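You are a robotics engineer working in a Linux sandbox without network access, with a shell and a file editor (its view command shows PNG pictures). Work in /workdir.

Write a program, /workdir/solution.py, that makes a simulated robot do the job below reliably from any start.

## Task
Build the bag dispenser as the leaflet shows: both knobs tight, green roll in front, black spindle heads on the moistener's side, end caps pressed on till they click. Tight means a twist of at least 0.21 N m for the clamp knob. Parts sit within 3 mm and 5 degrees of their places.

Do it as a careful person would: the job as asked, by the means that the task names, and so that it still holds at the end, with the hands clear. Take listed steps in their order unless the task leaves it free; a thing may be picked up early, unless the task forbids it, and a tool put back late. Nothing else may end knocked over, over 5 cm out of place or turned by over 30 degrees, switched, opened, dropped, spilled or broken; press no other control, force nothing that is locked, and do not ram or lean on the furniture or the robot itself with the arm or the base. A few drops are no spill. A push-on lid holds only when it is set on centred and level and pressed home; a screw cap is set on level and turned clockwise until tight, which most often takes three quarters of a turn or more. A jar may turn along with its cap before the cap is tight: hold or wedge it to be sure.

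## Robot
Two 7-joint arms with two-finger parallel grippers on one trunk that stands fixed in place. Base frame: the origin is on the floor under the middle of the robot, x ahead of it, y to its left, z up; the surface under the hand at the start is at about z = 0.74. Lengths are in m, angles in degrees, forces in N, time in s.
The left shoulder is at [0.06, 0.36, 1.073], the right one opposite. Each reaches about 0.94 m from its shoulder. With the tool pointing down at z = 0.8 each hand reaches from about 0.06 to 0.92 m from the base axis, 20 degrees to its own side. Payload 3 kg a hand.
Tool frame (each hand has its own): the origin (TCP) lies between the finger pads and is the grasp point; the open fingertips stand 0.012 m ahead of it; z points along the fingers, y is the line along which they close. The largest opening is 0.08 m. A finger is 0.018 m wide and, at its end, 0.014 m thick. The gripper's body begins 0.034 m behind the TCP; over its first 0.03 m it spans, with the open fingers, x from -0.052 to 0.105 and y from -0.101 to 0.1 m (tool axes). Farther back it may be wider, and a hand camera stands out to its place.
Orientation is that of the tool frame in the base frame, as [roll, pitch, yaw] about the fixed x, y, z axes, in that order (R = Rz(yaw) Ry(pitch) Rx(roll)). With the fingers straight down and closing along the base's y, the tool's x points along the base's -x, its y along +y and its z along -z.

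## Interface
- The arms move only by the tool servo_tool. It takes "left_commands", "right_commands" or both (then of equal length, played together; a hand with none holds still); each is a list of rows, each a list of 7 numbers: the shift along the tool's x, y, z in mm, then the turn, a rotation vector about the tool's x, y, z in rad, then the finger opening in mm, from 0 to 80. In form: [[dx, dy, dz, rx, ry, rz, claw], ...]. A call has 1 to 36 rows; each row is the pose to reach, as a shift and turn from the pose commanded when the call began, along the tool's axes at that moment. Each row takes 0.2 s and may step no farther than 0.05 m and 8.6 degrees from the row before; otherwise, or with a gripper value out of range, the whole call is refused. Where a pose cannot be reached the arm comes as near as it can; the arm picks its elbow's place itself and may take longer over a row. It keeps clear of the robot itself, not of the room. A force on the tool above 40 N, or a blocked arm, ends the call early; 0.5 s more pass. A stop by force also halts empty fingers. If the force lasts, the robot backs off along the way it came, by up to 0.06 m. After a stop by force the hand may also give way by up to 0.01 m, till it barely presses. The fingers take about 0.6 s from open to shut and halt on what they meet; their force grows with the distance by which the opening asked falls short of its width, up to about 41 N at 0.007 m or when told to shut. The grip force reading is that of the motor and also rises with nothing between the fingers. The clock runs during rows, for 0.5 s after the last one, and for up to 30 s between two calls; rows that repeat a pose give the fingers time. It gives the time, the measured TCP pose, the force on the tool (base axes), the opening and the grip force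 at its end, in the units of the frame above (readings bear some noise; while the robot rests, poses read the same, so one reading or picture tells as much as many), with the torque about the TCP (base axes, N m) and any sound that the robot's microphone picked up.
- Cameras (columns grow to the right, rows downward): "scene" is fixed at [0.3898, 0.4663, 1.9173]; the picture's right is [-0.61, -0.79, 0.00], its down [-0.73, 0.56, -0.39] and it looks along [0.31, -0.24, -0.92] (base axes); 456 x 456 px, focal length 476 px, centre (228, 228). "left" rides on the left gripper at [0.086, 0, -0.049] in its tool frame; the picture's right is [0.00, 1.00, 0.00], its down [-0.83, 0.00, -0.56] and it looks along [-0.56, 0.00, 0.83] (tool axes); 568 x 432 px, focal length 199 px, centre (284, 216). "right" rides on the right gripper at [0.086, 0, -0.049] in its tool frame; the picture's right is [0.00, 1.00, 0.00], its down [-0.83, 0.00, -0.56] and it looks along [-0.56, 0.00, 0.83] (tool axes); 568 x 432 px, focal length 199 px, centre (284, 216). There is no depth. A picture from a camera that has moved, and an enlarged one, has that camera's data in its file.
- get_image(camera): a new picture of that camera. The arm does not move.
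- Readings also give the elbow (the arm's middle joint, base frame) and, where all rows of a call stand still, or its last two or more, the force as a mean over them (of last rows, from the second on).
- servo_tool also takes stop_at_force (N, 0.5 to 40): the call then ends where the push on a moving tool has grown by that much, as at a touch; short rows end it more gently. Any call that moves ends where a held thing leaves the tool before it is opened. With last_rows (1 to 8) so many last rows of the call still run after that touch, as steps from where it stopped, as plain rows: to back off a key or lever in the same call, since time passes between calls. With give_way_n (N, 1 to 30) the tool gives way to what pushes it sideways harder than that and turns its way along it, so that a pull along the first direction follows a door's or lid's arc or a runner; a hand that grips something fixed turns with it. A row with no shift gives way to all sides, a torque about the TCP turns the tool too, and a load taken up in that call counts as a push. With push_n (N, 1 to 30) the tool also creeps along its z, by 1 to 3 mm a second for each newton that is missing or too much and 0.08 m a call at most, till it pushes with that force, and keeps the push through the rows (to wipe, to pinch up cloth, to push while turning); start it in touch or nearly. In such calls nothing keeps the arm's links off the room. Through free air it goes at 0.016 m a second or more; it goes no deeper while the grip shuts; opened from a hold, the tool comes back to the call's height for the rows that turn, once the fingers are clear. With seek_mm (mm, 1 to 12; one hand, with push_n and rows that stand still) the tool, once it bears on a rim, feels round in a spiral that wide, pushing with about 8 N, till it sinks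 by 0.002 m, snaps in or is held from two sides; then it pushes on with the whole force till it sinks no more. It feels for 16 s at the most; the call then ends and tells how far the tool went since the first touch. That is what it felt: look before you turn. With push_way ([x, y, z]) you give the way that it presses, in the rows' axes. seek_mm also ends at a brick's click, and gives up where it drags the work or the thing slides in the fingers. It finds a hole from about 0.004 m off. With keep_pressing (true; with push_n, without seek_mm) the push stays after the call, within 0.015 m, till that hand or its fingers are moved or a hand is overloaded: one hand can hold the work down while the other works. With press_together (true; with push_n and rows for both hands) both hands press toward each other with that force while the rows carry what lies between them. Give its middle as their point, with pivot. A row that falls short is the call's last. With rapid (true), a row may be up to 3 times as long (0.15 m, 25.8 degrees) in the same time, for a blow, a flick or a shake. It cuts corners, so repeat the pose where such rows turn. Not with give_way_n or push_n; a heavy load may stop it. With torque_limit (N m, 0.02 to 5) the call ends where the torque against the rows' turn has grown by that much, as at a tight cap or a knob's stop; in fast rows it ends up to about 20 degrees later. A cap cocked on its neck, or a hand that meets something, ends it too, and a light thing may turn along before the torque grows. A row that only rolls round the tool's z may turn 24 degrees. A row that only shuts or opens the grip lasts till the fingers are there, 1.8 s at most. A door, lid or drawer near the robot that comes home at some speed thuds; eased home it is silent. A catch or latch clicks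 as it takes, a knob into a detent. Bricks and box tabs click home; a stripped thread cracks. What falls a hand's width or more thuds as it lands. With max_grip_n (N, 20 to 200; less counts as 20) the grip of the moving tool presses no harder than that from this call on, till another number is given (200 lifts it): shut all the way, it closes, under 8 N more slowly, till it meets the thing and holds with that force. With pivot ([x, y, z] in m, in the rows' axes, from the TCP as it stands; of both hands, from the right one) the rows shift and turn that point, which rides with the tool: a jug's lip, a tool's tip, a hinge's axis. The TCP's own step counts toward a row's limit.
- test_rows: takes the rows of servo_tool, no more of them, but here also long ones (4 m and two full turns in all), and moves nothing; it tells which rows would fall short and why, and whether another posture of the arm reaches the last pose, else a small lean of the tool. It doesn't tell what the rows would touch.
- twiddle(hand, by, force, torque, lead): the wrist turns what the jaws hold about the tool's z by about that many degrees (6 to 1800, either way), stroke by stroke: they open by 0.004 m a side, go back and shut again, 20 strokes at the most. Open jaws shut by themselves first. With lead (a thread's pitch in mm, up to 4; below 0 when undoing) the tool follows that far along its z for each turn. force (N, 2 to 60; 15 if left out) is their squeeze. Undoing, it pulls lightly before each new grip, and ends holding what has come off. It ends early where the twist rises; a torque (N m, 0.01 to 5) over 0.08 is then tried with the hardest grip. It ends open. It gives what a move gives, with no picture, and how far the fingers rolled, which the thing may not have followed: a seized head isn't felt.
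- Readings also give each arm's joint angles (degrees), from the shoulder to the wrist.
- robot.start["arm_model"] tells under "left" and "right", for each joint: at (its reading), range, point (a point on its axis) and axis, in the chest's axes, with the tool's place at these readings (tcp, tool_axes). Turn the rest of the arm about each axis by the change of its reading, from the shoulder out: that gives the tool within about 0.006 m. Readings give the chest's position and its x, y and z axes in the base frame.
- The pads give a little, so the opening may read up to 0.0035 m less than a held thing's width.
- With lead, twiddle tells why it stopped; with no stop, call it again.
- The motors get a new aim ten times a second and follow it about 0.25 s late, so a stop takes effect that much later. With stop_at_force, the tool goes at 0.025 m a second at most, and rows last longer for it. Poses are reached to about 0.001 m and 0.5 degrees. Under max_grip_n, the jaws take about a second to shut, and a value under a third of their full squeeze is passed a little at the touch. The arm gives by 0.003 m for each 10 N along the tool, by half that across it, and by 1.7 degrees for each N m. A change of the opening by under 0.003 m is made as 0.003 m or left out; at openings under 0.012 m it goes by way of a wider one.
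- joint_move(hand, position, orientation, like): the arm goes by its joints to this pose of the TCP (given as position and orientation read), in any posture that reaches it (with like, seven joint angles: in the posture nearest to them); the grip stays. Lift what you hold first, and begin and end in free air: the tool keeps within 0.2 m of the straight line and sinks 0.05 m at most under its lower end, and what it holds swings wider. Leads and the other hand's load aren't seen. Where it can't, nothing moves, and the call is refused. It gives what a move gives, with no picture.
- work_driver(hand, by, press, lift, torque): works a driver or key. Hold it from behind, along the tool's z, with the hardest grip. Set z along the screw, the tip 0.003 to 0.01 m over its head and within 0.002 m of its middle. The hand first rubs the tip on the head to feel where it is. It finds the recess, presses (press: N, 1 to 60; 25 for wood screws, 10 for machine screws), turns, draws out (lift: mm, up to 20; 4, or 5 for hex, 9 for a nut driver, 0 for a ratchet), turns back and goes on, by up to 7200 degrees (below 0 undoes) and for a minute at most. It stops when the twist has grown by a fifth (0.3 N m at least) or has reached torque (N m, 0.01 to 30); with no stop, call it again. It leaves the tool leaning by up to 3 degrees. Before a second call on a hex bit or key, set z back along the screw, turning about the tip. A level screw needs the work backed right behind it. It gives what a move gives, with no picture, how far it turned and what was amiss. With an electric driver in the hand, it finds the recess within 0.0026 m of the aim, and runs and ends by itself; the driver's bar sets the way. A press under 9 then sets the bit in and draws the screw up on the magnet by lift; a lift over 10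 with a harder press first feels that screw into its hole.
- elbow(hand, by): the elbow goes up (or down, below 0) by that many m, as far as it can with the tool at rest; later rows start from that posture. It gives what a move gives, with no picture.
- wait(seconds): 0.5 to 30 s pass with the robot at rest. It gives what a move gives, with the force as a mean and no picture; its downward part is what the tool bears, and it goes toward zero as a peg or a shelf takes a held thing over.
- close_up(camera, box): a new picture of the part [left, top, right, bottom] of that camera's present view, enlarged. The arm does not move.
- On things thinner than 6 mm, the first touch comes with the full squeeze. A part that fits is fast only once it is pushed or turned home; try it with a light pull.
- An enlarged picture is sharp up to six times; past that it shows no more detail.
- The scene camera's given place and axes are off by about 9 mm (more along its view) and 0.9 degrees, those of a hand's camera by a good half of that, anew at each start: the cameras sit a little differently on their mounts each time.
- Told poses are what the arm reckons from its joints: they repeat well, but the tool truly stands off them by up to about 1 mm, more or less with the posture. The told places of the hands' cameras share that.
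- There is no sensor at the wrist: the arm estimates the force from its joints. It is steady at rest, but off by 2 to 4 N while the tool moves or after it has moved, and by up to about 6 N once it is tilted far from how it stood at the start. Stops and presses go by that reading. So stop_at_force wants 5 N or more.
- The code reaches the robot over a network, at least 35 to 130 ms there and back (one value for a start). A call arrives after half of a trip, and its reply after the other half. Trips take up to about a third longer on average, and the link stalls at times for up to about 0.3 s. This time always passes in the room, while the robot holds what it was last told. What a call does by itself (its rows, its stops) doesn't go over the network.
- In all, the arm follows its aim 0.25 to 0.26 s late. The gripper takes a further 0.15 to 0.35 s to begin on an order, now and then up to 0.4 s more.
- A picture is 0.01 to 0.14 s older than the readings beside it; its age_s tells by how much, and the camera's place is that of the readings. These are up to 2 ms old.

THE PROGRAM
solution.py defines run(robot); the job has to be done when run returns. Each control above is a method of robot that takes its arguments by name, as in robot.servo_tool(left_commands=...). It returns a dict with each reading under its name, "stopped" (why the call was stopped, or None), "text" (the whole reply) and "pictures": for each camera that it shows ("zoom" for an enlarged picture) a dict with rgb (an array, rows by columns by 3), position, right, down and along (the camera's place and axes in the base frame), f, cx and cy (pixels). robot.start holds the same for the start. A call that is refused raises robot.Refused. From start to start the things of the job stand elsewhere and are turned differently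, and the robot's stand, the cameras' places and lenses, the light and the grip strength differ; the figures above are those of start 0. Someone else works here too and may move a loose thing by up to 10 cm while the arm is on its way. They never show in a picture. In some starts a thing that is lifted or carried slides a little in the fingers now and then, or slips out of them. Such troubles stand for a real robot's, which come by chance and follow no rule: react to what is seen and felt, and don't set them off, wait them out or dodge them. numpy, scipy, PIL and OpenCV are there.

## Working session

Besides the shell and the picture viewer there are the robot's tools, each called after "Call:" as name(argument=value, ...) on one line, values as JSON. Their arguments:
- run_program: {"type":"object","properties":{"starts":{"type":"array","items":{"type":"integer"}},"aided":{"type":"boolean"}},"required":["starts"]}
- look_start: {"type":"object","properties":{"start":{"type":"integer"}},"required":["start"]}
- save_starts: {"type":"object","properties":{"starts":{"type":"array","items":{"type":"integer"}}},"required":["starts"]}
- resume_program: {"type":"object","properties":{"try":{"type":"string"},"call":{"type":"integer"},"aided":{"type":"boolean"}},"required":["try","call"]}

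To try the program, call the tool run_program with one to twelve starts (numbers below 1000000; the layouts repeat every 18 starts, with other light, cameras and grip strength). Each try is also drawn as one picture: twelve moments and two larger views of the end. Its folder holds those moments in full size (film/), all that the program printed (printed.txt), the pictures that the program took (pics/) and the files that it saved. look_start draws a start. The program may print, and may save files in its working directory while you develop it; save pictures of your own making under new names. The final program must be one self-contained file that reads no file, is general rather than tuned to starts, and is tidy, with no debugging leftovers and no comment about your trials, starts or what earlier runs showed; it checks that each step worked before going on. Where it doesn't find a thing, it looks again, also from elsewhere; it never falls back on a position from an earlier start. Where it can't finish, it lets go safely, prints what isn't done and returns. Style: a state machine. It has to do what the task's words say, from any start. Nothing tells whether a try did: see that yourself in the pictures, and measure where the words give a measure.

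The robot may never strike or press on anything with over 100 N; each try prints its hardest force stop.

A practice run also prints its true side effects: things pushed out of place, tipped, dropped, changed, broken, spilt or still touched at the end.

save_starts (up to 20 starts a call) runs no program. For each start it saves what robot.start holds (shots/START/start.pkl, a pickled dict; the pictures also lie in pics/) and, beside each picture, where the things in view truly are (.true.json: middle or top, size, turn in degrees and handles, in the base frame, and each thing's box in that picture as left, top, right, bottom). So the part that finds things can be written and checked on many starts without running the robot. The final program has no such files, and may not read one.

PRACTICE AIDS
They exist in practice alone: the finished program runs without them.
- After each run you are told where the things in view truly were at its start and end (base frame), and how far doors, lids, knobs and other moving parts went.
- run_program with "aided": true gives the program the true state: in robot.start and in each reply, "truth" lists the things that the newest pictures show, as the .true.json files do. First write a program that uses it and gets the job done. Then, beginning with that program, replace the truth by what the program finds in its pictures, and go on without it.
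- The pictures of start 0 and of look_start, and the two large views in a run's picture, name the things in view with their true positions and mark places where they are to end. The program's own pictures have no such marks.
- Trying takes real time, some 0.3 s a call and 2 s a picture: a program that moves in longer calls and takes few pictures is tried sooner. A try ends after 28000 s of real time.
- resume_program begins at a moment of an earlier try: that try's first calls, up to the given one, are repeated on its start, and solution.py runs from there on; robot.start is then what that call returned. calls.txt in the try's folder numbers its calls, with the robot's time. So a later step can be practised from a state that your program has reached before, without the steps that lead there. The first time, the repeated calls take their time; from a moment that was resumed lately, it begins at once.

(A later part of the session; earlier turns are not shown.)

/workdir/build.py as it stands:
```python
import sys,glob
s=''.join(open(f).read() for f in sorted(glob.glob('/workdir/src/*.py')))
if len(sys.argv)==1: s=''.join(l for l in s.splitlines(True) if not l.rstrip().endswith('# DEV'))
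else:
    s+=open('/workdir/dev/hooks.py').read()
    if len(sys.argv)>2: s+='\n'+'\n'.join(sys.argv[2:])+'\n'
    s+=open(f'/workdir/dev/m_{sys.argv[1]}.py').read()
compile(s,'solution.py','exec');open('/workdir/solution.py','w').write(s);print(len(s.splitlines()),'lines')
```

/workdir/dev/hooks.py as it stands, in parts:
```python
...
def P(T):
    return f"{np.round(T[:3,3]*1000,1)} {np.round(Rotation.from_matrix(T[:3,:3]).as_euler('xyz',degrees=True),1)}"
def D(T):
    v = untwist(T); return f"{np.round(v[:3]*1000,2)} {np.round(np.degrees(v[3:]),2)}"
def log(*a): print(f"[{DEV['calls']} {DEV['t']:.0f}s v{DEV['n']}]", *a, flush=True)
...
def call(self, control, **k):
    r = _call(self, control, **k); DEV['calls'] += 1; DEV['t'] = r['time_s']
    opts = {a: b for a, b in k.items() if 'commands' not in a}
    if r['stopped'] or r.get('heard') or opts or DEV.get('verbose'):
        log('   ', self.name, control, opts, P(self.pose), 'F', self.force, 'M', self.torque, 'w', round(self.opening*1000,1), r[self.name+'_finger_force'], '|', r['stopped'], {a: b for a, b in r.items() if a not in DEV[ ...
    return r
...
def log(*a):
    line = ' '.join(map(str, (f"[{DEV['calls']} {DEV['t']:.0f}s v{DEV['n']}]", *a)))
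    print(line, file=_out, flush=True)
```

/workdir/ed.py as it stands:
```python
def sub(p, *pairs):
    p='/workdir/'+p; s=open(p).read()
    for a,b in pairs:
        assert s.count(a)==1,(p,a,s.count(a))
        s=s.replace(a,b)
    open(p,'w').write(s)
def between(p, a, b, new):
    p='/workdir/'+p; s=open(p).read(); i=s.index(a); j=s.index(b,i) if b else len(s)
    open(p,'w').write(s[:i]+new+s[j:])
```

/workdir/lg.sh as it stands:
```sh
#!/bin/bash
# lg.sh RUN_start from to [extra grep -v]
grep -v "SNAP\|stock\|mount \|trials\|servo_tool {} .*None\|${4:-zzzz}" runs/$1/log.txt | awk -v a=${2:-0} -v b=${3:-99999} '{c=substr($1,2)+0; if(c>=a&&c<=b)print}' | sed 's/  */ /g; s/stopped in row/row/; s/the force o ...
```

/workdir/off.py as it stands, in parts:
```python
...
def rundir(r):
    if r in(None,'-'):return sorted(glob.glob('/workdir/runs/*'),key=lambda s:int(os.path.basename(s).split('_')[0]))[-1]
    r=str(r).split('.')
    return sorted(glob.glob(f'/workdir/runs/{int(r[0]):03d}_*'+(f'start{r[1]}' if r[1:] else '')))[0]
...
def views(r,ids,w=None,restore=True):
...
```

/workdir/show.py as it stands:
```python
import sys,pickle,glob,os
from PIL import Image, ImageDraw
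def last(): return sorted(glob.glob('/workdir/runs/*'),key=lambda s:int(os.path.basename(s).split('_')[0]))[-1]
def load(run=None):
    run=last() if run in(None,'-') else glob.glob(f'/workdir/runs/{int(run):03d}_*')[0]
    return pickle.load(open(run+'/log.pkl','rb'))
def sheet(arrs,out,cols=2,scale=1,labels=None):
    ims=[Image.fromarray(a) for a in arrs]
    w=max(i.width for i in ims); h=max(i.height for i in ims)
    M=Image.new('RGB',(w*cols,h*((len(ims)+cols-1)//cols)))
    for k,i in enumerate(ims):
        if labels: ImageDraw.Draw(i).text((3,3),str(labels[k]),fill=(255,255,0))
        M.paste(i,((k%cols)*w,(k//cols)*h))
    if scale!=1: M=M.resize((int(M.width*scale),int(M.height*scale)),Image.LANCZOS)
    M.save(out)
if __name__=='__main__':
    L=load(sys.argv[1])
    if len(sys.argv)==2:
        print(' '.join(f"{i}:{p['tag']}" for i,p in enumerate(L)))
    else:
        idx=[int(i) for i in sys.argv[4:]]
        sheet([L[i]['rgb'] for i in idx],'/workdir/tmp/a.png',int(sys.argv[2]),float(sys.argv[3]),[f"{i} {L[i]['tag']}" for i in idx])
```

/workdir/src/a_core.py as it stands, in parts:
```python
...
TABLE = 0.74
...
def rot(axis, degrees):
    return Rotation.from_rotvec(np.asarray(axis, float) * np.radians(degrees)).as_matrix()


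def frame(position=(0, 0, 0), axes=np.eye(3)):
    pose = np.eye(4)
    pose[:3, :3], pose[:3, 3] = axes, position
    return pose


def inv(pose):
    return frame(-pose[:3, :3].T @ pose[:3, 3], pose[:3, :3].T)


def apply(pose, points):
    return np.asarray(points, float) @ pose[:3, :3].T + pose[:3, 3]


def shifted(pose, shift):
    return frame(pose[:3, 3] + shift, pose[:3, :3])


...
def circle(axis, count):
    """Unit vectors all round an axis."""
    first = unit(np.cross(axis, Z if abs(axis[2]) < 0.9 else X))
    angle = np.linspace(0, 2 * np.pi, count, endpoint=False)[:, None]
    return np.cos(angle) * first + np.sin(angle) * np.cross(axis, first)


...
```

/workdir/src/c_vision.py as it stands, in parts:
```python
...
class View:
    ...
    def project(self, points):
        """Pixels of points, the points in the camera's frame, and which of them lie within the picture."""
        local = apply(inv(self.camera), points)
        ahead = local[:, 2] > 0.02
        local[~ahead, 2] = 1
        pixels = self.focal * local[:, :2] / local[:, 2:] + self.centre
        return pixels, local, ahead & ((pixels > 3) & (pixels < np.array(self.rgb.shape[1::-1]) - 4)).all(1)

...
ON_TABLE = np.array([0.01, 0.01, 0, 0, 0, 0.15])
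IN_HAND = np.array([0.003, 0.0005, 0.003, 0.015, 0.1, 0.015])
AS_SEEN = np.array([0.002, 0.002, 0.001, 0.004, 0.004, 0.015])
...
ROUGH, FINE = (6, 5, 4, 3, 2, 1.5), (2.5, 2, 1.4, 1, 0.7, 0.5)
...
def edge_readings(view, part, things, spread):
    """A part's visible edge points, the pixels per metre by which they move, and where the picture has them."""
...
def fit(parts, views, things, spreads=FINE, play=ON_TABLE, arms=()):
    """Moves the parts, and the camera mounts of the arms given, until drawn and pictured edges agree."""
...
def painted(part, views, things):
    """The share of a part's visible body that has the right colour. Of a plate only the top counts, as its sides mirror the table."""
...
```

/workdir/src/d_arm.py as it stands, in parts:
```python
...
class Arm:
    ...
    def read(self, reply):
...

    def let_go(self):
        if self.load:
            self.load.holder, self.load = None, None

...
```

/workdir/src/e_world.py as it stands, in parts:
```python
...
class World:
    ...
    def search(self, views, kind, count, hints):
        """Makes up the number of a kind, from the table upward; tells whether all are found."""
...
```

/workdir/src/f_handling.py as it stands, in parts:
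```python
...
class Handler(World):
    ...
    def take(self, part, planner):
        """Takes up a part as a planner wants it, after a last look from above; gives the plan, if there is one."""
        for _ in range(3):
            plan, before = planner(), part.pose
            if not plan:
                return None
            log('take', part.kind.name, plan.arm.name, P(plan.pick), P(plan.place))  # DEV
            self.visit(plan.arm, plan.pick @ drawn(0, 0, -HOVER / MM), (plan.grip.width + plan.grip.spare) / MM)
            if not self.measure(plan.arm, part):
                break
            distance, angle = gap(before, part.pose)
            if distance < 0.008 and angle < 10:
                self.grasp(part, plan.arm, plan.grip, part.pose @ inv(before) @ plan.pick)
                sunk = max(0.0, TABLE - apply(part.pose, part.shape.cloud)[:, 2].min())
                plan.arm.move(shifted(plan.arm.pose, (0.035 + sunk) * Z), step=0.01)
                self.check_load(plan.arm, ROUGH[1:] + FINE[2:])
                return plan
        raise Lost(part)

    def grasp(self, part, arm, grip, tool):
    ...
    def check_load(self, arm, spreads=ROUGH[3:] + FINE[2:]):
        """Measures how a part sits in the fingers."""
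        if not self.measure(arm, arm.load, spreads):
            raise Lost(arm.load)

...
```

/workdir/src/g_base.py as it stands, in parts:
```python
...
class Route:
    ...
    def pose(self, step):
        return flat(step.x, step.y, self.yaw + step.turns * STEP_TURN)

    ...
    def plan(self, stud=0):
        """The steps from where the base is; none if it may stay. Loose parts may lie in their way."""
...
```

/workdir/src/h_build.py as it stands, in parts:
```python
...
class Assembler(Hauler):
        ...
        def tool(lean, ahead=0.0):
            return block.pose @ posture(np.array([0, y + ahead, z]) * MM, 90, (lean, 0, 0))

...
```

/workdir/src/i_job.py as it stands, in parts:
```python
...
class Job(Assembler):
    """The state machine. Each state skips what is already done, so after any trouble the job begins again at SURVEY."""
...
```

View /workdir/tmp/a.png

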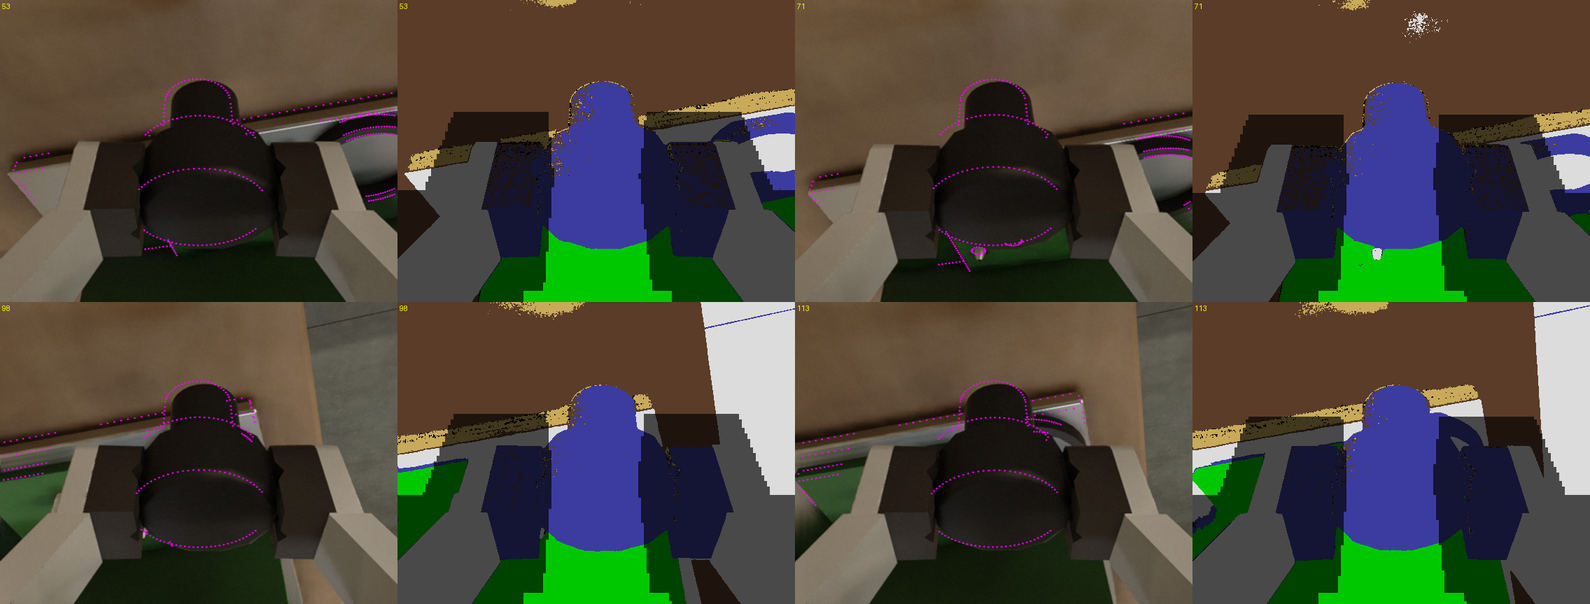

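```bash
cd /workdir && cat > tmp/dbg4.py <<'EOF'
import sys; sys.path.insert(0,'/workdir')
from off import *
ims=[]
for i in map(int,sys.argv[2:]):
    w,(v,)=views(sys.argv[1],[i]); t=[t for t in w.things if t.holder is v.arm][0]; b=t.pose
    fit([t],[v],w.things,ROUGH[1:]+FINE[2:]); print(i,v.focal,D(inv(v.tool)@t.pose@inv(b)@v.tool),t.support,painted(t,[v],w.things), np.exp(v.arm.table_tone))
    r=edge_readings(v,t,w.things,.5); print(np.round(np.percentile(r[3],[10,30,50,70,90]),2), r[4].mean())
    im=np.clip((v.rgb/255.)**.5*255,0,255).astype(np.uint8); px=v.project(r[0])[0]
    for u,s,o in zip(px,r[3],r[2]): cv2.circle(im,(int(u[0]),int(u[1])),1,(0,255,0) if s>.3 else (255,255,0) if s>.1 else (255,0,0),-1)
    ims.append(im)
sheet(ims,'/workdir/tmp/a.png',2,1.3,sys.argv[2:])
EOF
python3 tmp/dbg4.py 45.90 53 113; grep "mount " runs/045_start90/log.txt | head -2
```

```text
53 568.0 [-0.14  0.11 -0.66] [-0.03 -0.36 -0.  ] 0.23385043237723555 0.9166666666666666 [108.54  86.98  64.31]
[0.   0.27 0.35 0.73 0.91] 3.2048239465395945
113 565.5 [-0.13  0.18 -0.85] [-0.08  0.24 -0.  ] 0.3400846591154348 0.9861111111111112 [108.54  86.98  64.31]
[0.   0.26 0.35 0.79 0.94] 3.208599591848498
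[18 40s v8]     mount left [ 4.88 -1.89 -5.79] [ 0.39 -0.15  0.26]
[18 40s v8]     mount right [-1.03  4.83  5.9 ] [-0.01 -0.23  0.13]
```

View /workdir/tmp/a.png

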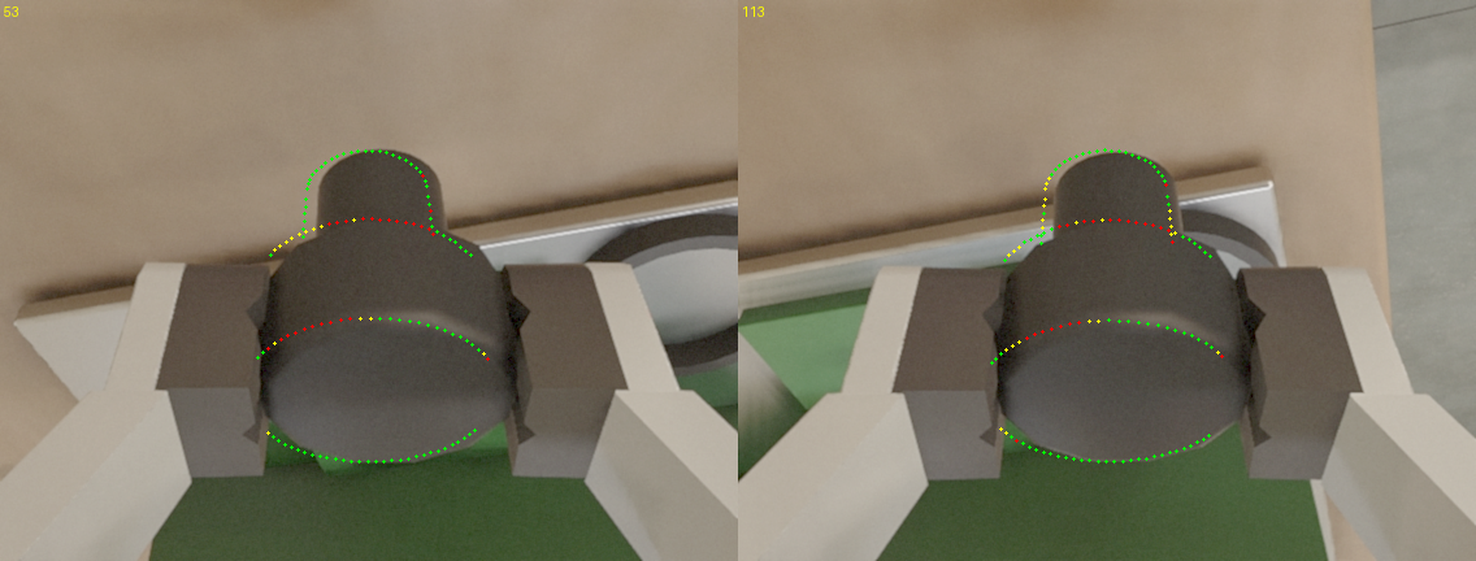

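```bash
cd /workdir && cat > tmp/dbg5.py <<'EOF'
import sys; sys.path.insert(0,'/workdir')
from off import *
import off, re
off.IN_HAND[1]=.002
for r in sys.argv[1:]:
    L=open(rundir(r)+'/log.txt').read().splitlines(); out={'left':[],'right':[]}; fresh=False
    for l in L:
        if '] take' in l: fresh=True
        m=re.search(r'v(\d+)\] +measure (\w+) .* held ([\d.]+)',l)
        if m and fresh:
            fresh=False; i=int(m.group(1))-1
            w,(v,)=views(r,[i]); t=[t for t in w.things if t.holder is v.arm][0]; b=t.pose
            fit([t],[v],w.things,ROUGH[1:]+FINE[2:]); out[m.group(2)].append(f"{t.kind.name[:4]} {(inv(v.tool)@t.pose@inv(b)@v.tool)[1,3]*1000:.1f}({m.group(3)}>{t.support:.2f})")
    for k,o in out.items(): print(r,k,' '.join(o[:12]))
EOF
python3 tmp/dbg5.py 45.90 45.91 45.92 45.93 41.47 41.48 41.49
```

```text
45.90 left chee 0.0(0.57>0.57) knob 0.2(0.73>0.73) red  0.9(0.62>0.62) red  0.3(0.49>0.55) red  -0.1(0.57>0.57) red  -0.2(0.59>0.60) gree -0.8(0.58>0.58) end  -0.0(0.73>0.74) end  0.6(0.87>0.87) end  0.6(0.79>0.79) noti -0.1(0.79>0.80)
45.90 right chee 1.6(0.35>0.44) knob 1.8(0.23>0.67) knob 1.5(0.26>0.66) knob 1.7(0.3>0.73) knob 1.6(0.34>0.71) spin 1.6(0.5>0.70) spin 0.7(0.46>0.54) spin 1.2(0.55>0.56) spin 1.5(0.37>0.54) spin 2.1(0.44>0.86)
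45.91 left red  -0.0(0.72>0.72) chee -0.3(0.65>0.66) knob 0.0(0.74>0.73) red  -0.8(0.57>0.67) gree -0.6(0.66>0.67) end  -0.4(0.75>0.74) end  -0.3(0.83>0.84) end  -0.2(0.81>0.80) noti -0.5(0.96>0.97) tong -0.5(0.83>0.79)
45.91 right chee 0.2(0.44>0.45) knob 0.1(0.69>0.68) spin -0.2(0.89>0.88) spin -0.2(0.66>0.66) mois -0.0(0.69>0.69)
45.92 left chee 0.1(0.44>0.45) knob 0.3(0.8>0.80) red  0.2(0.64>0.65) gree -0.2(0.63>0.63) end  0.8(0.79>0.78) end  -0.6(0.79>0.77) end  0.0(0.83>0.83) noti -0.0(0.87>0.87) noti -0.0(0.87>0.88) noti 0.1(0.85>0.84) noti 0.1(0.85>0.85) noti 0.1(0.89>0.87)
45.92 right chee -0.1(0.77>0.77) knob -0.6(0.72>0.75) spin 0.5(0.85>0.87) spin -0.4(0.64>0.65) mois 0.2(0.57>0.57)
45.93 left chee -0.2(0.57>0.57) knob -0.2(0.79>0.77) red  -1.1(0.46>0.57) gree -0.7(0.57>0.56) end  0.1(0.75>0.74) end  -0.4(0.75>0.75)
45.93 right chee -0.1(0.69>0.69) knob 0.0(0.74>0.73) spin -0.3(0.83>0.82) spin -0.3(0.8>0.80)
41.47 left chee -0.0(0.74>0.74) knob 0.7(0.83>0.81) red  -0.2(0.74>0.74) gree -0.6(0.66>0.66) end  -0.3(0.67>0.70) end  -0.2(0.77>0.76)
41.47 right chee 0.1(0.77>0.77) knob 0.4(0.71>0.73) spin 0.7(0.76>0.79) spin 0.2(0.81>0.82)
41.48 left chee -0.3(0.47>0.47) knob -0.7(0.78>0.79) red  -0.2(0.71>0.71) gree -0.6(0.61>0.66) end  -0.1(0.8>0.80) end  -0.5(0.81>0.80) noti -0.7(0.67>0.88) tong 0.2(0.8>0.77)
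41.48 right chee -0.2(0.8>0.80) knob 0.0(0.68>0.68) spin -0.2(0.89>0.88) spin 0.1(0.75>0.74) mois 0.2(0.5>0.52)
41.49 left chee 0.2(0.83>0.84) knob 0.3(0.76>0.73) red  0.7(0.68>0.70) gree 0.3(0.54>0.56) end  0.3(0.8>0.78) end  -0.6(0.79>0.77) noti 0.2(0.82>0.84) tong -0.1(0.89>0.87)
41.49 right chee -0.1(0.75>0.75) knob 0.6(0.77>0.78) spin 0.6(0.87>0.89) spin 0.4(0.82>0.83) mois -0.2(0.61>0.61)
```

```bash
cd /workdir && python3 - <<'EOF'
from ed import *
sub('src/c_vision.py', ('IN_HAND = np.array([0.003, 0.0005,', 'IN_HAND = np.array([0.003, 0.002,'))
sub('src/d_arm.py', ('''    def let_go(self):''', '''    def true_up(self, aside):
        """Corrects the camera's mount for seeing what is between the fingers off to one side, and leaves its far view as it is."""
        far = frame((0, 0, 0.3))
        self.mount = self.mount @ far @ frame(axes=rot(Y, np.degrees(aside / 0.2))) @ inv(far)
        self.load.pose = shifted(self.load.pose, -aside * self.pose[:3, 1])

    def let_go(self):'''))
sub('src/f_handling.py', ('''                sunk = max(0.0, TABLE''', '''                held_at = apply(inv(part.pose), plan.arm.pose[:3, 3])
                sunk = max(0.0, TABLE'''),
('''                self.check_load(plan.arm, ROUGH[1:] + FINE[2:])
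                return plan
''', '''                self.check_load(plan.arm, ROUGH[1:] + FINE[2:])
                plan.arm.true_up(0.6 * apply(inv(plan.arm.pose) @ part.pose, held_at)[1] * (part.support > 0.4))
                return plan
'''))
EOF
cat > tmp/dbg6.py <<'EOF'
import sys; sys.path.insert(0,'/workdir')
from off import *
w,(v,)=views('45.90',[53]); t=[t for t in w.things if t.holder is v.arm][0]; at=apply(inv(t.pose),v.tool[:3,3])
for k in range(4):
    fit([t],[v],w.things,ROUGH[1:]+FINE[2:]); a=apply(inv(v.tool)@t.pose,at)[1]; print(a*1000,t.support); v.arm.load=t; v.arm.true_up(.6*a)
EOF
python3 tmp/dbg6.py; W=175 ./lg.sh 045_start90 556 680 | head -48
```

```text
1.8436994620710367 0.6663602693984498
0.7691354293746931 0.654766151903181
0.27991799563627123 0.6605226955716572
0.08719652018596352 0.6526793143599505
[556 1322s v165] measure left red roll 0.45 [0.01 -1.38 0. ] [0. 0. -0.2]
[563 1330s v166] measure left red roll held 0.62 [0.56 -0.85 0.79] [-0.15 -0.08 -0.66]
[566 1334s v168] sight base 0.82 [0.27 0.16 -0.12] [-0.1 -0.02 0.35] red roll 0.53 [0.32 -0.06 0.09] [-0.01 0.1 -0.08]
[572 1339s v170] sight base 0.84 [0.07 -0.06 0.02] [-0.17 -0.06 -0.05] red roll 0.52 [-0.02 0.02 -0.01] [0. -0.02 -0.02]
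[577 1346s v170] take spindle right [724. -380.4 772. ] [-180. 12. -90.] [684.4 17.6 802. ] [-180. 11.9 -94.1]
[579 1352s v171] measure right spindle 0.53 [-5.01 1.99 0. ] [0. 0. -0.15]
[586 1360s v172] measure right spindle held 0.5 [-0.42 0.19 -0.13] [0.04 0.13 0.21]
[589 1363s v174] sight base 0.74 [0.92 0.12 -0.63] [-0.05 -0.01 -0.53] spindle 0.69 [0.24 0.4 -0.2 ] [0.12 -0.01 -0.14]
[595 1368s v176] sight base 0.71 [0.75 0.05 -0.42] [-0.04 -0.01 -0.32] spindle 0.80 [0.44 0.55 0.57] [0.15 0.27 -0.24]
[601 1372s v178] sight base 0.70 [-0.06 0.12 -0.5 ] [-0. -0. -0.01] spindle 0.83 [0.14 0.35 -0.25] [0.1 -0.09 -0.15]
[610 1387s v178] right servo_tool {'stop_at_force': 7} [681. -43.1 801.1] [-179.4 12.2 -94.6] F [-2.8 -1.4 -1.6] M [0.18 -0.43 -0.19] w 22.7 50.2 | None {'right hand out of re
[611 1387s v179] measure right spindle held 0.58 [0.98 0.28 -0.26] [0.04 -0.2 0.59]
[614 1390s v181] sight base 0.66 [-0.3 -0.42 -0.63] [0.01 0.01 0.34] spindle 0.81 [0.23 0.04 -0.08] [0.01 0.3 0.08]
[620 1395s v183] sight base 0.77 [0.24 -0.15 -0.69] [-0.02 0.02 0.03] spindle 0.84 [-0.4 0.01 0.11] [0. 0.08 -0.03]
[629 1410s v183] right servo_tool {'stop_at_force': 7} [680.5 -43.3 800.7] [-179.8 12.1 -95. ] F [-2. -1.3 -1.7] M [0.24 -0.27 -0.19] w 22.7 50.1 | None {'right hand out of re
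[630 1410s v184] measure right spindle held 0.59 [1.18 0.05 -0.32] [-0.01 -0.35 0.29]
[633 1413s v186] sight base 0.65 [-0.22 0.34 -0.82] [-0.03 0.01 0. ] spindle 0.87 [-0.03 -0.01 0.05] [0. 0.17 -0.05]
[639 1418s v188] sight base 0.77 [0.18 -0.01 -0.67] [-0.02 0.01 -0.2 ] spindle 0.87 [-0.52 -0. 0.13] [0. 0.07 -0.04]
[646 1430s v188] right servo_tool {'stop_at_force': 7} [680.9 -45.7 800.9] [-179.5 12.5 -95.1] F [-1.9 -2. -1.7] M [0.22 -0.25 0.04] w 22.7 50.3 | None {'right hand out of rea
[647 1430s v189] measure right spindle held 0.66 [0.7 0.02 -0.33] [-0.02 0.15 0.33]
[648 1434s v189] TROUBLE ROLLS a spindle does not go through
[648 1434s v189] STATE RECOVER
[650 1437s v190] measure left red roll held 0.58 [-0.26 -0.08 -0.18] [-0.01 -0.25 0.1 ]
[655 1444s v190] left servo_tool {'stop_at_force': 7} [798.4 94.5 770.2] [164.3 12.3 82.9] F [0.6 0.3 2.7] M [0.2 0.14 0.13] w 51.2 49.3 | None {}
[658 1447s v191] measure left red roll 0.42 [-0.94 -2.48 0. ] [0. 0. -0.43]
[661 1455s v192] measure right spindle held 0.76 [0.69 -0.09 -0.28] [-0.01 0.24 -0.14]
[666 1461s v192] right servo_tool {'stop_at_force': 7} [748.3 -166.5 757.2] [-179.6 10.7 -95. ] F [-2.6 -1.7 -0.8] M [0.12 -0.27 0. ] w 22.7 49.9 | None {}
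[669 1464s v193] measure right spindle 0.63 [-3.21 0.13 -0.13] [0.01 -0. -0.37]
[670 1470s v193] STATE SURVEY
```

```bash
cd /workdir && grep "^\[610 \|^\[629 " runs/045_start90/log.txt | cut -c1-700; grep -h "out of reach\|missed" runs/04[015]_*/log.txt | sed 's/  */ /g' | cut -c1-120,200-420 | head -20; grep -v "^\[" runs/045_start90/calls.txt | sed -n '610,611p' | cut -c1-300
```

```text
[610 1387s v178]     right servo_tool {'stop_at_force': 7} [681.  -43.1 801.1] [-179.4   12.2  -94.6] F [-2.8 -1.4 -1.6] M [ 0.18 -0.43 -0.19] w 22.7 50.2 | None {'right hand out of reach, approached as far as the arm can': 'row 22 (row 22: the arm would meet the other arm; short by 0.004 m and 0.0 degrees)'}
[629 1410s v183]     right servo_tool {'stop_at_force': 7} [680.5 -43.3 800.7] [-179.8   12.1  -95. ] F [-2.  -1.3 -1.7] M [ 0.24 -0.27 -0.19] w 22.7 50.1 | None {'right hand out of reach, approached as far as the arm can': 'row 22 (row 22: the arm would meet the other arm; short by 0.004 m and 0.0 degrees)'}
[33 91s v11] TROUBLE BASE the left hand did not get there: out of reach
[25 77s v9] TROUBLE BASE the left hand did not get there: out of reach
[60 177s v20] TROUBLE BASE the left hand did not get there: out of reach
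[25 75s v9] TROUBLE BASE the left hand did not get there: out of reach
[83 197s v25] TROUBLE BASE the right hand did not get there: out of reach
[25 71s v9] missed [-0.47 -6.41 0.9 ] [0. 0. 0.] chest axes: [[1.0, 0.0, 0.0], [0.0, 1.0, 0.0], [0.0, 0.0, 1.0]]
[25 76s v9] missed [-2.61 -5.65 2.49] [ 0. 0.1 -0.1] chest axes: [[1.0, 0.0, -0.0001], [0.0, 1.0, 0.0], [0.0001, 0.0, 1.
[34 88s v11] missed [-1.13 -4.13 2.6 ] [0. 0. 0.] chest axes: [[1.0, 0.0, 0.0], [0.0, 1.0, 0.0], [0.0, 0.0, 1.0]]
[164 331s v43] missed [ 0.48 -6.39 -0.7 ] [0. 0. 0.] chest axes: [[1.0, 0.0, 0.0], [0.0, 1.0, 0.0], [0.0, 0.0, 1.0]]
[25 69s v9] missed [0.81 4.94 0.38] [-0.1 0.1 -0. ] chest axes: [[1.0, 0.0, 0.0], [0.0, 1.0, 0.0], [0.0, 0.0, 1.0]]
[42 100s v13] missed [-2.28 -4.54 3.3 ] [-0.1 0. -0.1] chest axes: [[1.0, 0.0, 0.0], [0.0, 1.0, 0.0], [0.0, 0.0, 1.0]]
[51 114s v15] missed [-1.26 -3.28 4.39] [ 0.4 -0.3 0.5] chest axes: [[1.0, 0.0, -0.0001], [0.0, 1.0, 0.0], [0.0001, 0.0,
[100 199s v27] missed [ 0.57 -5.2 0.39] [ 0.1 -0. 0.5] chest axes: [[1.0, 0.0, 0.0], [0.0, 1.0, 0.0], [0.0, 0.0, 1.0]]
[125 245s v33] missed [ 0.85 -5.41 0.69] [0. 0. 0.] chest axes: [[1.0, 0.0, -0.0001], [0.0, 1.0, 0.0], [0.0001, 0.0, 1.0
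[610 1387s v178] right servo_tool {'stop_at_force': 7} [681. -43.1 801.1] [-179.4 12.2 -94.6] F [-2.8 -1.4 -1.6] M [ 0.1as the arm can': 'row 22 (row 22: the arm would meet the other arm; short by 0.004 m and 0.0 degrees)'}
[629 1410s v183] right servo_tool {'stop_at_force': 7} [680.5 -43.3 800.7] [-179.8 12.1 -95. ] F [-2. -1.3 -1.7] M [ 0.2as the arm can': 'row 22 (row 22: the arm would meet the other arm; short by 0.004 m and 0.0 degrees)'}
[646 1430s v188] right servo_tool {'stop_at_force': 7} [680.9 -45.7 800.9] [-179.5 12.5 -95.1] F [-1.9 -2. -1.7] M [ 0.2s the arm can': 'row 22 (row 22: the arm would meet the other arm; short by 0.005 m and 0.0 degrees)'}
[746 1583s v215] right servo_tool {'stop_at_force': 7} [680.3 -39.9 800.5] [-179.7 11.9 -94.8] F [-1.5 -1.1 -1.9] M [ 0. as the arm can': 'row 23 (row 23: the arm would meet the other arm; short by 0.004 m and 0.0 degrees)'}
[765 1606s v220] right servo_tool {'stop_at_force': 7} [681.2 -36.6 800.1] [-179.4 11.7 -95. ] F [-1.4 -1.1 -1.1] M [ 0. as the arm can': 'row 24 (row 24: the arm would meet the other arm; short by 0.004 m and 0.0 degrees)'}
[784 1629s v225] right servo_tool {'stop_at_force': 7} [681.5 -36.3 799.9] [-180. 11.3 -95.3] F [-3. -0.8 -2.1] M [ 0.08s the arm can': 'row 24 (row 24: the arm would meet the other arm; short by 0.004 m and 0.0 degrees)'}
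610 1386.9 s servo_tool
611 1387.0 s close_up
```

```bash
cd /workdir && grep -h "take red\|take green\|take spindle" runs/045_start9*/log.txt runs/041_*/log.txt | sed 's/  */ /g' | awk '{print}' | cut -c1-150; ls runs/045_start90/film runs/045_start90/pics | head -30; cat runs/045_start90/pics/$(ls runs/045_start90/pics | grep json | head -1)
```

```text
[554 1319s v164] take red roll left [711.3 410.8 770.6] [-164.7 11.6 109.9] [691.3 115.4 802.8] [180. 12. 85.6]
[577 1346s v170] take spindle right [ 724. -380.4 772. ] [-180. 12. -90.] [684.4 17.6 802. ] [-180. 11.9 -94.1]
[687 1507s v201] take red roll left [801. 93.1 770.6] [164.7 11.6 82.7] [691.3 114.6 801.3] [180. 12. 86.]
[713 1543s v207] take spindle right [ 747.7 -167.3 758.2] [-180. 9.7 -94. ] [684.7 17.6 801.8] [-180. 11.9 -94.1]
[825 1705s v238] take red roll left [798.3 93.2 770.6] [164.7 11.6 82.9] [691.5 114.7 801.3] [180. 12. 86.]
[851 1741s v244] take spindle right [ 749.3 -162.6 758.2] [-180. 9.7 -93.5] [684.4 17.7 802. ] [-180. 11.9 -94. ]
[957 1903s v273] take red roll left [798.4 93.5 770.6] [164.7 11.6 82.7] [691.5 114.6 801.4] [180. 12. 86.]
[980 1939s v279] take spindle right [ 748.2 -163.2 758.2] [-180. 9.7 -93.8] [684.7 17.5 802.1] [-180. 12. -94.1]
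[1013 1985s v286] take green roll left [629.3 409.2 770.8] [180. 12. 93.] [618.9 121. 802.6] [180. 12.1 85.3]
[1040 2022s v292] take spindle right [ 662.9 -382.7 772. ] [-180. 12. -90.4] [613. 22.4 802.2] [180. 11.9 -94. ]
[18 38s v8] take red roll left [727.5 343.6 770.8] [-180. 0. 79.7] [652. 500. 770.8] [-180. 0. 79.7]
[498 1150s v132] take red roll left [655. 519.5 770.8] [180. 12. 80.6] [691. 150.1 802. ] [-180. 12.2 89.9]
[524 1182s v138] take spindle right [ 665.2 -387. 772. ] [180. 12. -95.4] [691. 51.6 801.6] [180. 11.9 -90.2]
[563 1233s v147] take green roll left [631.5 367.6 770.8] [180. 12. 60.] [621. 149.8 802.3] [180. 12.1 89.8]
[586 1265s v153] take spindle right [ 724.9 -392.6 772. ] [180. 12. -95.4] [619.3 51.9 801.8] [-180. 11.8 -90.1]
[352 890s v94] take red roll left [693.1 449.2 770.6] [-164.7 11.6 102.6] [679.9 152.7 802.5] [180. 12.1 90.7]
[378 920s v100] take spindle right [ 593.9 -287.9 772. ] [-180. 12. -106.4] [681.4 54.8 802.3] [180. 12. -89.3]
[411 968s v107] take green roll left [608.9 502. 770.8] [180. 12. 98.4] [608. 153.4 802.3] [180. 12.1 90.6]
[432 1000s v113] take spindle right [ 651.4 -304.9 772. ] [-180. 12. -106.4] [609.6 53.8 802.3] [-180. 11.9 -89.2]
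[431 1051s v114] take red roll left [736.6 320.9 770.8] [-180. 12. -92.2] [700.8 89.6 801.9] [180. 12.1 89.2]
[458 1091s v120] take spindle right [ 608.5 -377.3 772. ] [-180. 12. -119.6] [700. -8.7 801.8] [180. 11.9 -90.7]
[489 1134s v127] take green roll left [613.6 365.2 770.8] [180. 12. 96.] [629.7 93.7 802. ] [180. 12.1 88.9]
[516 1171s v133] take spindle right [ 660.7 -407. 772. ] [-180. 12. -119.6] [627.7 -7.8 801.2] [-180. 12. -90.7]
[309 831s v88] take red roll left [721.3 394.7 770.8] [180. 12. 77.3] [722.4 114.5 802.5] [-180. 12.1 86.4]
[335 864s v94] take spindle right [ 727.2 -440.4 772. ] [180. 12. -88.3] [717.1 16.7 802.3] [-180. 12. -93.3]
[365 910s v101] take green roll left [612.4 388.4 770.8] [180. 12. 85.9] [652.5 120.9 801.9] [180. 12. 86.5]
[390 947s v107] take spindle right [ 667.5 -441.9 772. ] [180. 12. -88.2] [645.2 20.9 802.4] [-180. 12. -93.4]
[317 844s v91] take red roll left [710.2 382.8 770.8] [180. 12. 70.4] [680.5 141.6 802.5] [180. 12.2 89. ]
[343 874s v97] take spindle right [ 686.8 -351.1 772. ] [180. 12. -77.] [679.3 43.5 802.1] [180. 12. -90.9]
[376 920s v104] take green roll left [605.3 382.7 770.8] [180. 12. 89.] [609.9 145.9 802.1] [180. 12.1 88.6]
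[401 954s v110] take spindle right [ 628.2 -364.5 772. ] [180. 12. -77.6] [607.2 45.1 802.1] [-180. 12. -91.]
[423 1027s v114] take red roll left [733.5 469.7 770.8] [180. 12. 96.6] [702.3 157.7 801.7] [180. 12.1 91.8]
[446 1054s v120] take spindle right [ 645.3 -298.5 772. ] [-180. 12. -95.2] [705.8 59.9 801.6] [180. 12. -88.2]
[479 1100s v127] take green roll left [638.6 426.9 770.8] [180. 12. 71.4] [630.9 157.5 802.4] [180. 12. 91.4]
[506 1137s v133] take spindle right [ 705.3 -303.9 772. ] [-180. 12. -95.] [634.1 57.8 801.5] [180. 11.9 -88.2]
runs/045_start90/film:
00_0s.png
01_65s.png
02_170s.png
03_273s.png
04_418s.png
05_823s.png
06_1019s.png
07_1410s.png
08_1739s.png
09_2141s.png
10_2927s.png
11_3105s.png

runs/045_start90/pics:
000_left.json
000_left.png
000_right.json
000_right.png
000_scene.json
000_scene.png
004_right.json
004_right.png
007_right.json
007_right.png
009_right.json
009_right.png
012_right.json
012_right.png
016_left.json
{"position": [0.2447, 0.679, 1.0511], "right": [-0.0018, 1.0, -0.0024], "down": [0.827, 0.0028, 0.5623], "along": [0.5623, -0.001, -0.827], "f": 198.9, "cx": 284.0, "cy": 216.0, "age_s": 0.075}
```

View /workdir/runs/045_start90/film/07_1410s.png

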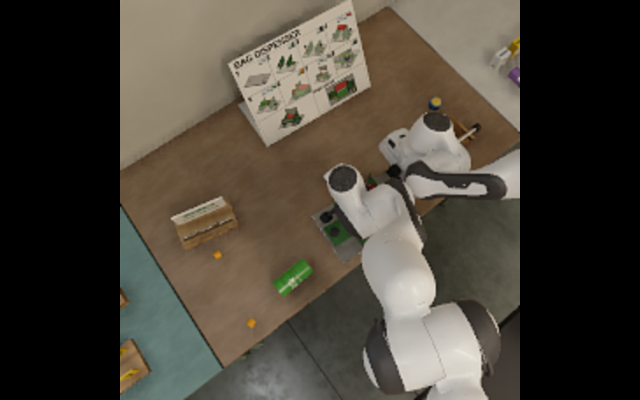

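```bash
cd /workdir && cat > dev/m_x.py <<'EOF'
def run(robot):
    w = Job(robot); L, R = w.left, w.right
    along = rot(Z, -94.3) @ X
    def state(tag, r):
        rows = R.rows([shifted(R.pose, -along * 0.01 * k) for k in range(1, 26)], R.pose); 
        for row in rows: row[6] = 0
        t = robot.test_rows(right_commands=rows)
        print(tag, 'L', np.round(r['left_joint angles']), np.round(r['left_elbow'], 2), 'R', np.round(r['right_joint angles']), np.round(r['right_elbow'], 2), P(R.pose)[:22], '|', t['text'][:130].replace('\n', ' '))
    r = robot.start; state('start', r)
    for hand, by in (('left', -.03), ('left', -.03), ('left', -.05), ('left', .11), ('right', -.03), ('right', -.05), ('right', .15), ('left', .1)):
        try: r = L.call('elbow', hand=hand, by=by); state((hand, by), r)
        except Trouble as t: print(hand, by, t)
EOF
python3 build.py x; sed -n '605,611p' runs/045_start90/calls.txt
```

```text
2354 lines
605 1377.0 s servo_tool
606 1378.2 s servo_tool
607 1379.1 s servo_tool
608 1380.1 s servo_tool
609 1381.1 s servo_tool
610 1386.9 s servo_tool
611 1387.0 s close_up
```

Call:
resume_program(try="045_start90", call=609)

```text
start 90: the program ran to its end; ended at 1393 s after 17 calls; force stops 0; side effects: disp roll1 is still touched; disp spindle1 is still touched; picture: runs/046_start90/film.png
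truly, at the start (base frame, m): dispenser base middle [0.756, 0.109, 0.754], turned -5.0 degrees; dispenser cheek middle [0.857, -0.126, 0.782], turned -49.0 degrees; dispenser cheek middle [0.913, 0.34, 0.782], turned 88.0 degrees; green produce roll middle [0.632, 0.389, 0.765], turned -177.0 degrees; roll spindle middle [0.664, -0.306, 0.766], turned -178.0 degrees; red produce roll middle [0.717, 0.39, 0.765], turned -164.0 degrees; roll spindle middle [0.724, -0.306, 0.766], turned -178.0 degrees; tongue bar middle [0.9, 0.507, 0.771], turned -102.0 degrees; notice plate middle [0.954, 0.496, 0.785], turned -102.0 degrees; finger moistener middle [0.816, -0.339, 0.756], turned -91.0 degrees; clamp knob middle [0.651, -0.091, 0.755], turned -1.0 degrees; clamp knob middle [0.704, -0.175, 0.755], turned -112.0 degrees; end cap middle [0.601, 0.556, 0.751], turned -156.0 degrees; end cap middle [0.823, 0.528, 0.751], turned -178.0 degrees; spindle rest middle [0.694, -0.294, 0.754], turned -90.0 degrees
truly, at the end (base frame, m): dispenser base middle [0.654, 0.097, 0.754], turned -94.0 degrees; dispenser cheek middle [0.648, 0.007, 0.79], turned -94.0 degrees; dispenser cheek middle [0.661, 0.188, 0.79], turned 86.0 degrees; green produce roll middle [0.632, 0.389, 0.765], turned -177.0 degrees; red produce roll middle [0.69, 0.092, 0.796], turned 176.0 degrees; roll spindle middle [0.681, -0.059, 0.796], turned -160.0 degrees; tongue bar middle [0.9, 0.507, 0.771], turned -102.0 degrees; notice plate middle [0.954, 0.496, 0.785], turned -102.0 degrees; finger moistener middle [0.816, -0.339, 0.756], turned -91.0 degrees; clamp knob middle [0.646, -0.018, 0.768], turned -26.0 degrees; clamp knob middle [0.663, 0.212, 0.768], turned -165.0 degrees; end cap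 middle [0.601, 0.556, 0.751], turned -156.0 degrees; end cap middle [0.823, 0.528, 0.751], turned -178.0 degrees; leaflet middle [1.115, -0.011, 0.873], turned -93.0 degrees
 -136.8  800.4] | right hand would fall short: row 10, 11, 12, 13, 14, 15, 16, 17, 18, 19, 20, 21, 22, 23, 24, 25 (row 10: the arm would meet the ot
('left', -0.03) L [-14.  51.  37.  98. -25.  38. -62.] [0.35 0.38 1.22] R [-120.  -53.  133.  102.   67.   51. -108.] [ 0.26 -0.14  1.22] [ 673.8 -136.6  800.4] | right hand would fall short: row 15, 16, 17, 18, 19, 20, 21, 22, 23, 24, 25 (row 15: the arm would meet the other arm; short by 0.
('left', -0.03) L [-23.  59.  49.  97. -42.  44. -54.] [0.36 0.42 1.19] R [-120.  -53.  133.  102.   67.   51. -108.] [ 0.26 -0.14  1.22] [ 673.8 -136.5  800.4] | right hand would fall short: row 17, 18, 19, 20, 21, 22, 23, 24, 25 (row 17: the arm would meet the other arm; short by 0.01 m and
('left', -0.05) L [-32.  72.  63.  95. -62.  54. -45.] [0.36 0.46 1.14] R [-120.  -53.  133.  102.   67.   51. -108.] [ 0.26 -0.14  1.22] [ 673.8 -136.5  800.3] | right hand would fall short: row 19, 20, 21, 22, 23, 24, 25 (row 19: the arm would meet the other arm; short by 0.009 m and 0.0 de
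('left', 0.11) L [  3.  44.  18.  99.   0.  36. -78.] [0.34 0.32 1.24] R [-120.  -53.  133.  102.   67.   51. -108.] [ 0.26 -0.14  1.22] [ 673.7 -136.8  800.3] | right hand would fall short: row 10, 11, 12, 13, 14, 15, 16, 17, 18, 19, 20, 21, 22, 23, 24, 25 (row 10: the arm would meet the ot
('right', -0.03) L [  3.  44.  18.  99.  -0.  36. -78.] [0.33 0.32 1.24] R [-113.  -61.  122.  101.   76.   59. -110.] [ 0.24 -0.11  1.19] [ 674.  -136.5  800.7] | right hand would fall short: row 11, 12, 13, 14, 15, 16, 17, 18, 19, 20, 21, 22, 23, 24, 25 (row 11: the arm would meet the other 
('right', -0.05) L [  3.  44.  18.  99.  -0.  36. -78.] [0.33 0.32 1.24] R [-106.  -74.  110.  101.   89.   71. -112.] [ 0.22 -0.08  1.14] [ 673.6 -137.   800.8] | right hand would fall short: row 11, 12, 13, 14, 15, 16, 17, 18, 19, 20, 21, 22, 23, 24, 25 (row 11: the arm would meet the other 
('right', 0.15) L [  3.  44.  18.  99.  -0.  36. -78.] [0.33 0.32 1.24] R [-144.  -41.  162.  105.   40.   36.  -95.] [ 0.29 -0.23  1.26] [ 673.8 -136.6  800.9] | right hand would fall short: row 11, 12, 13, 14, 15, 16, 17, 18, 19, 20, 21, 22, 23, 24, 25 (row 11: the arm would meet the other 
('left', 0.1) L [ 15.  43.   5.  99.  16.  37. -87.] [0.32 0.28 1.25] R [-144.  -41.  162.  105.   40.   36.  -96.] [ 0.29 -0.22  1.26] [ 673.5 -137.3  800.3] | right hand would fall short: row 9, 10, 11, 12, 13, 14, 15, 16, 17, 18, 19, 20, 21, 22, 23, 24, 25 (row 9: the arm would meet the
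```

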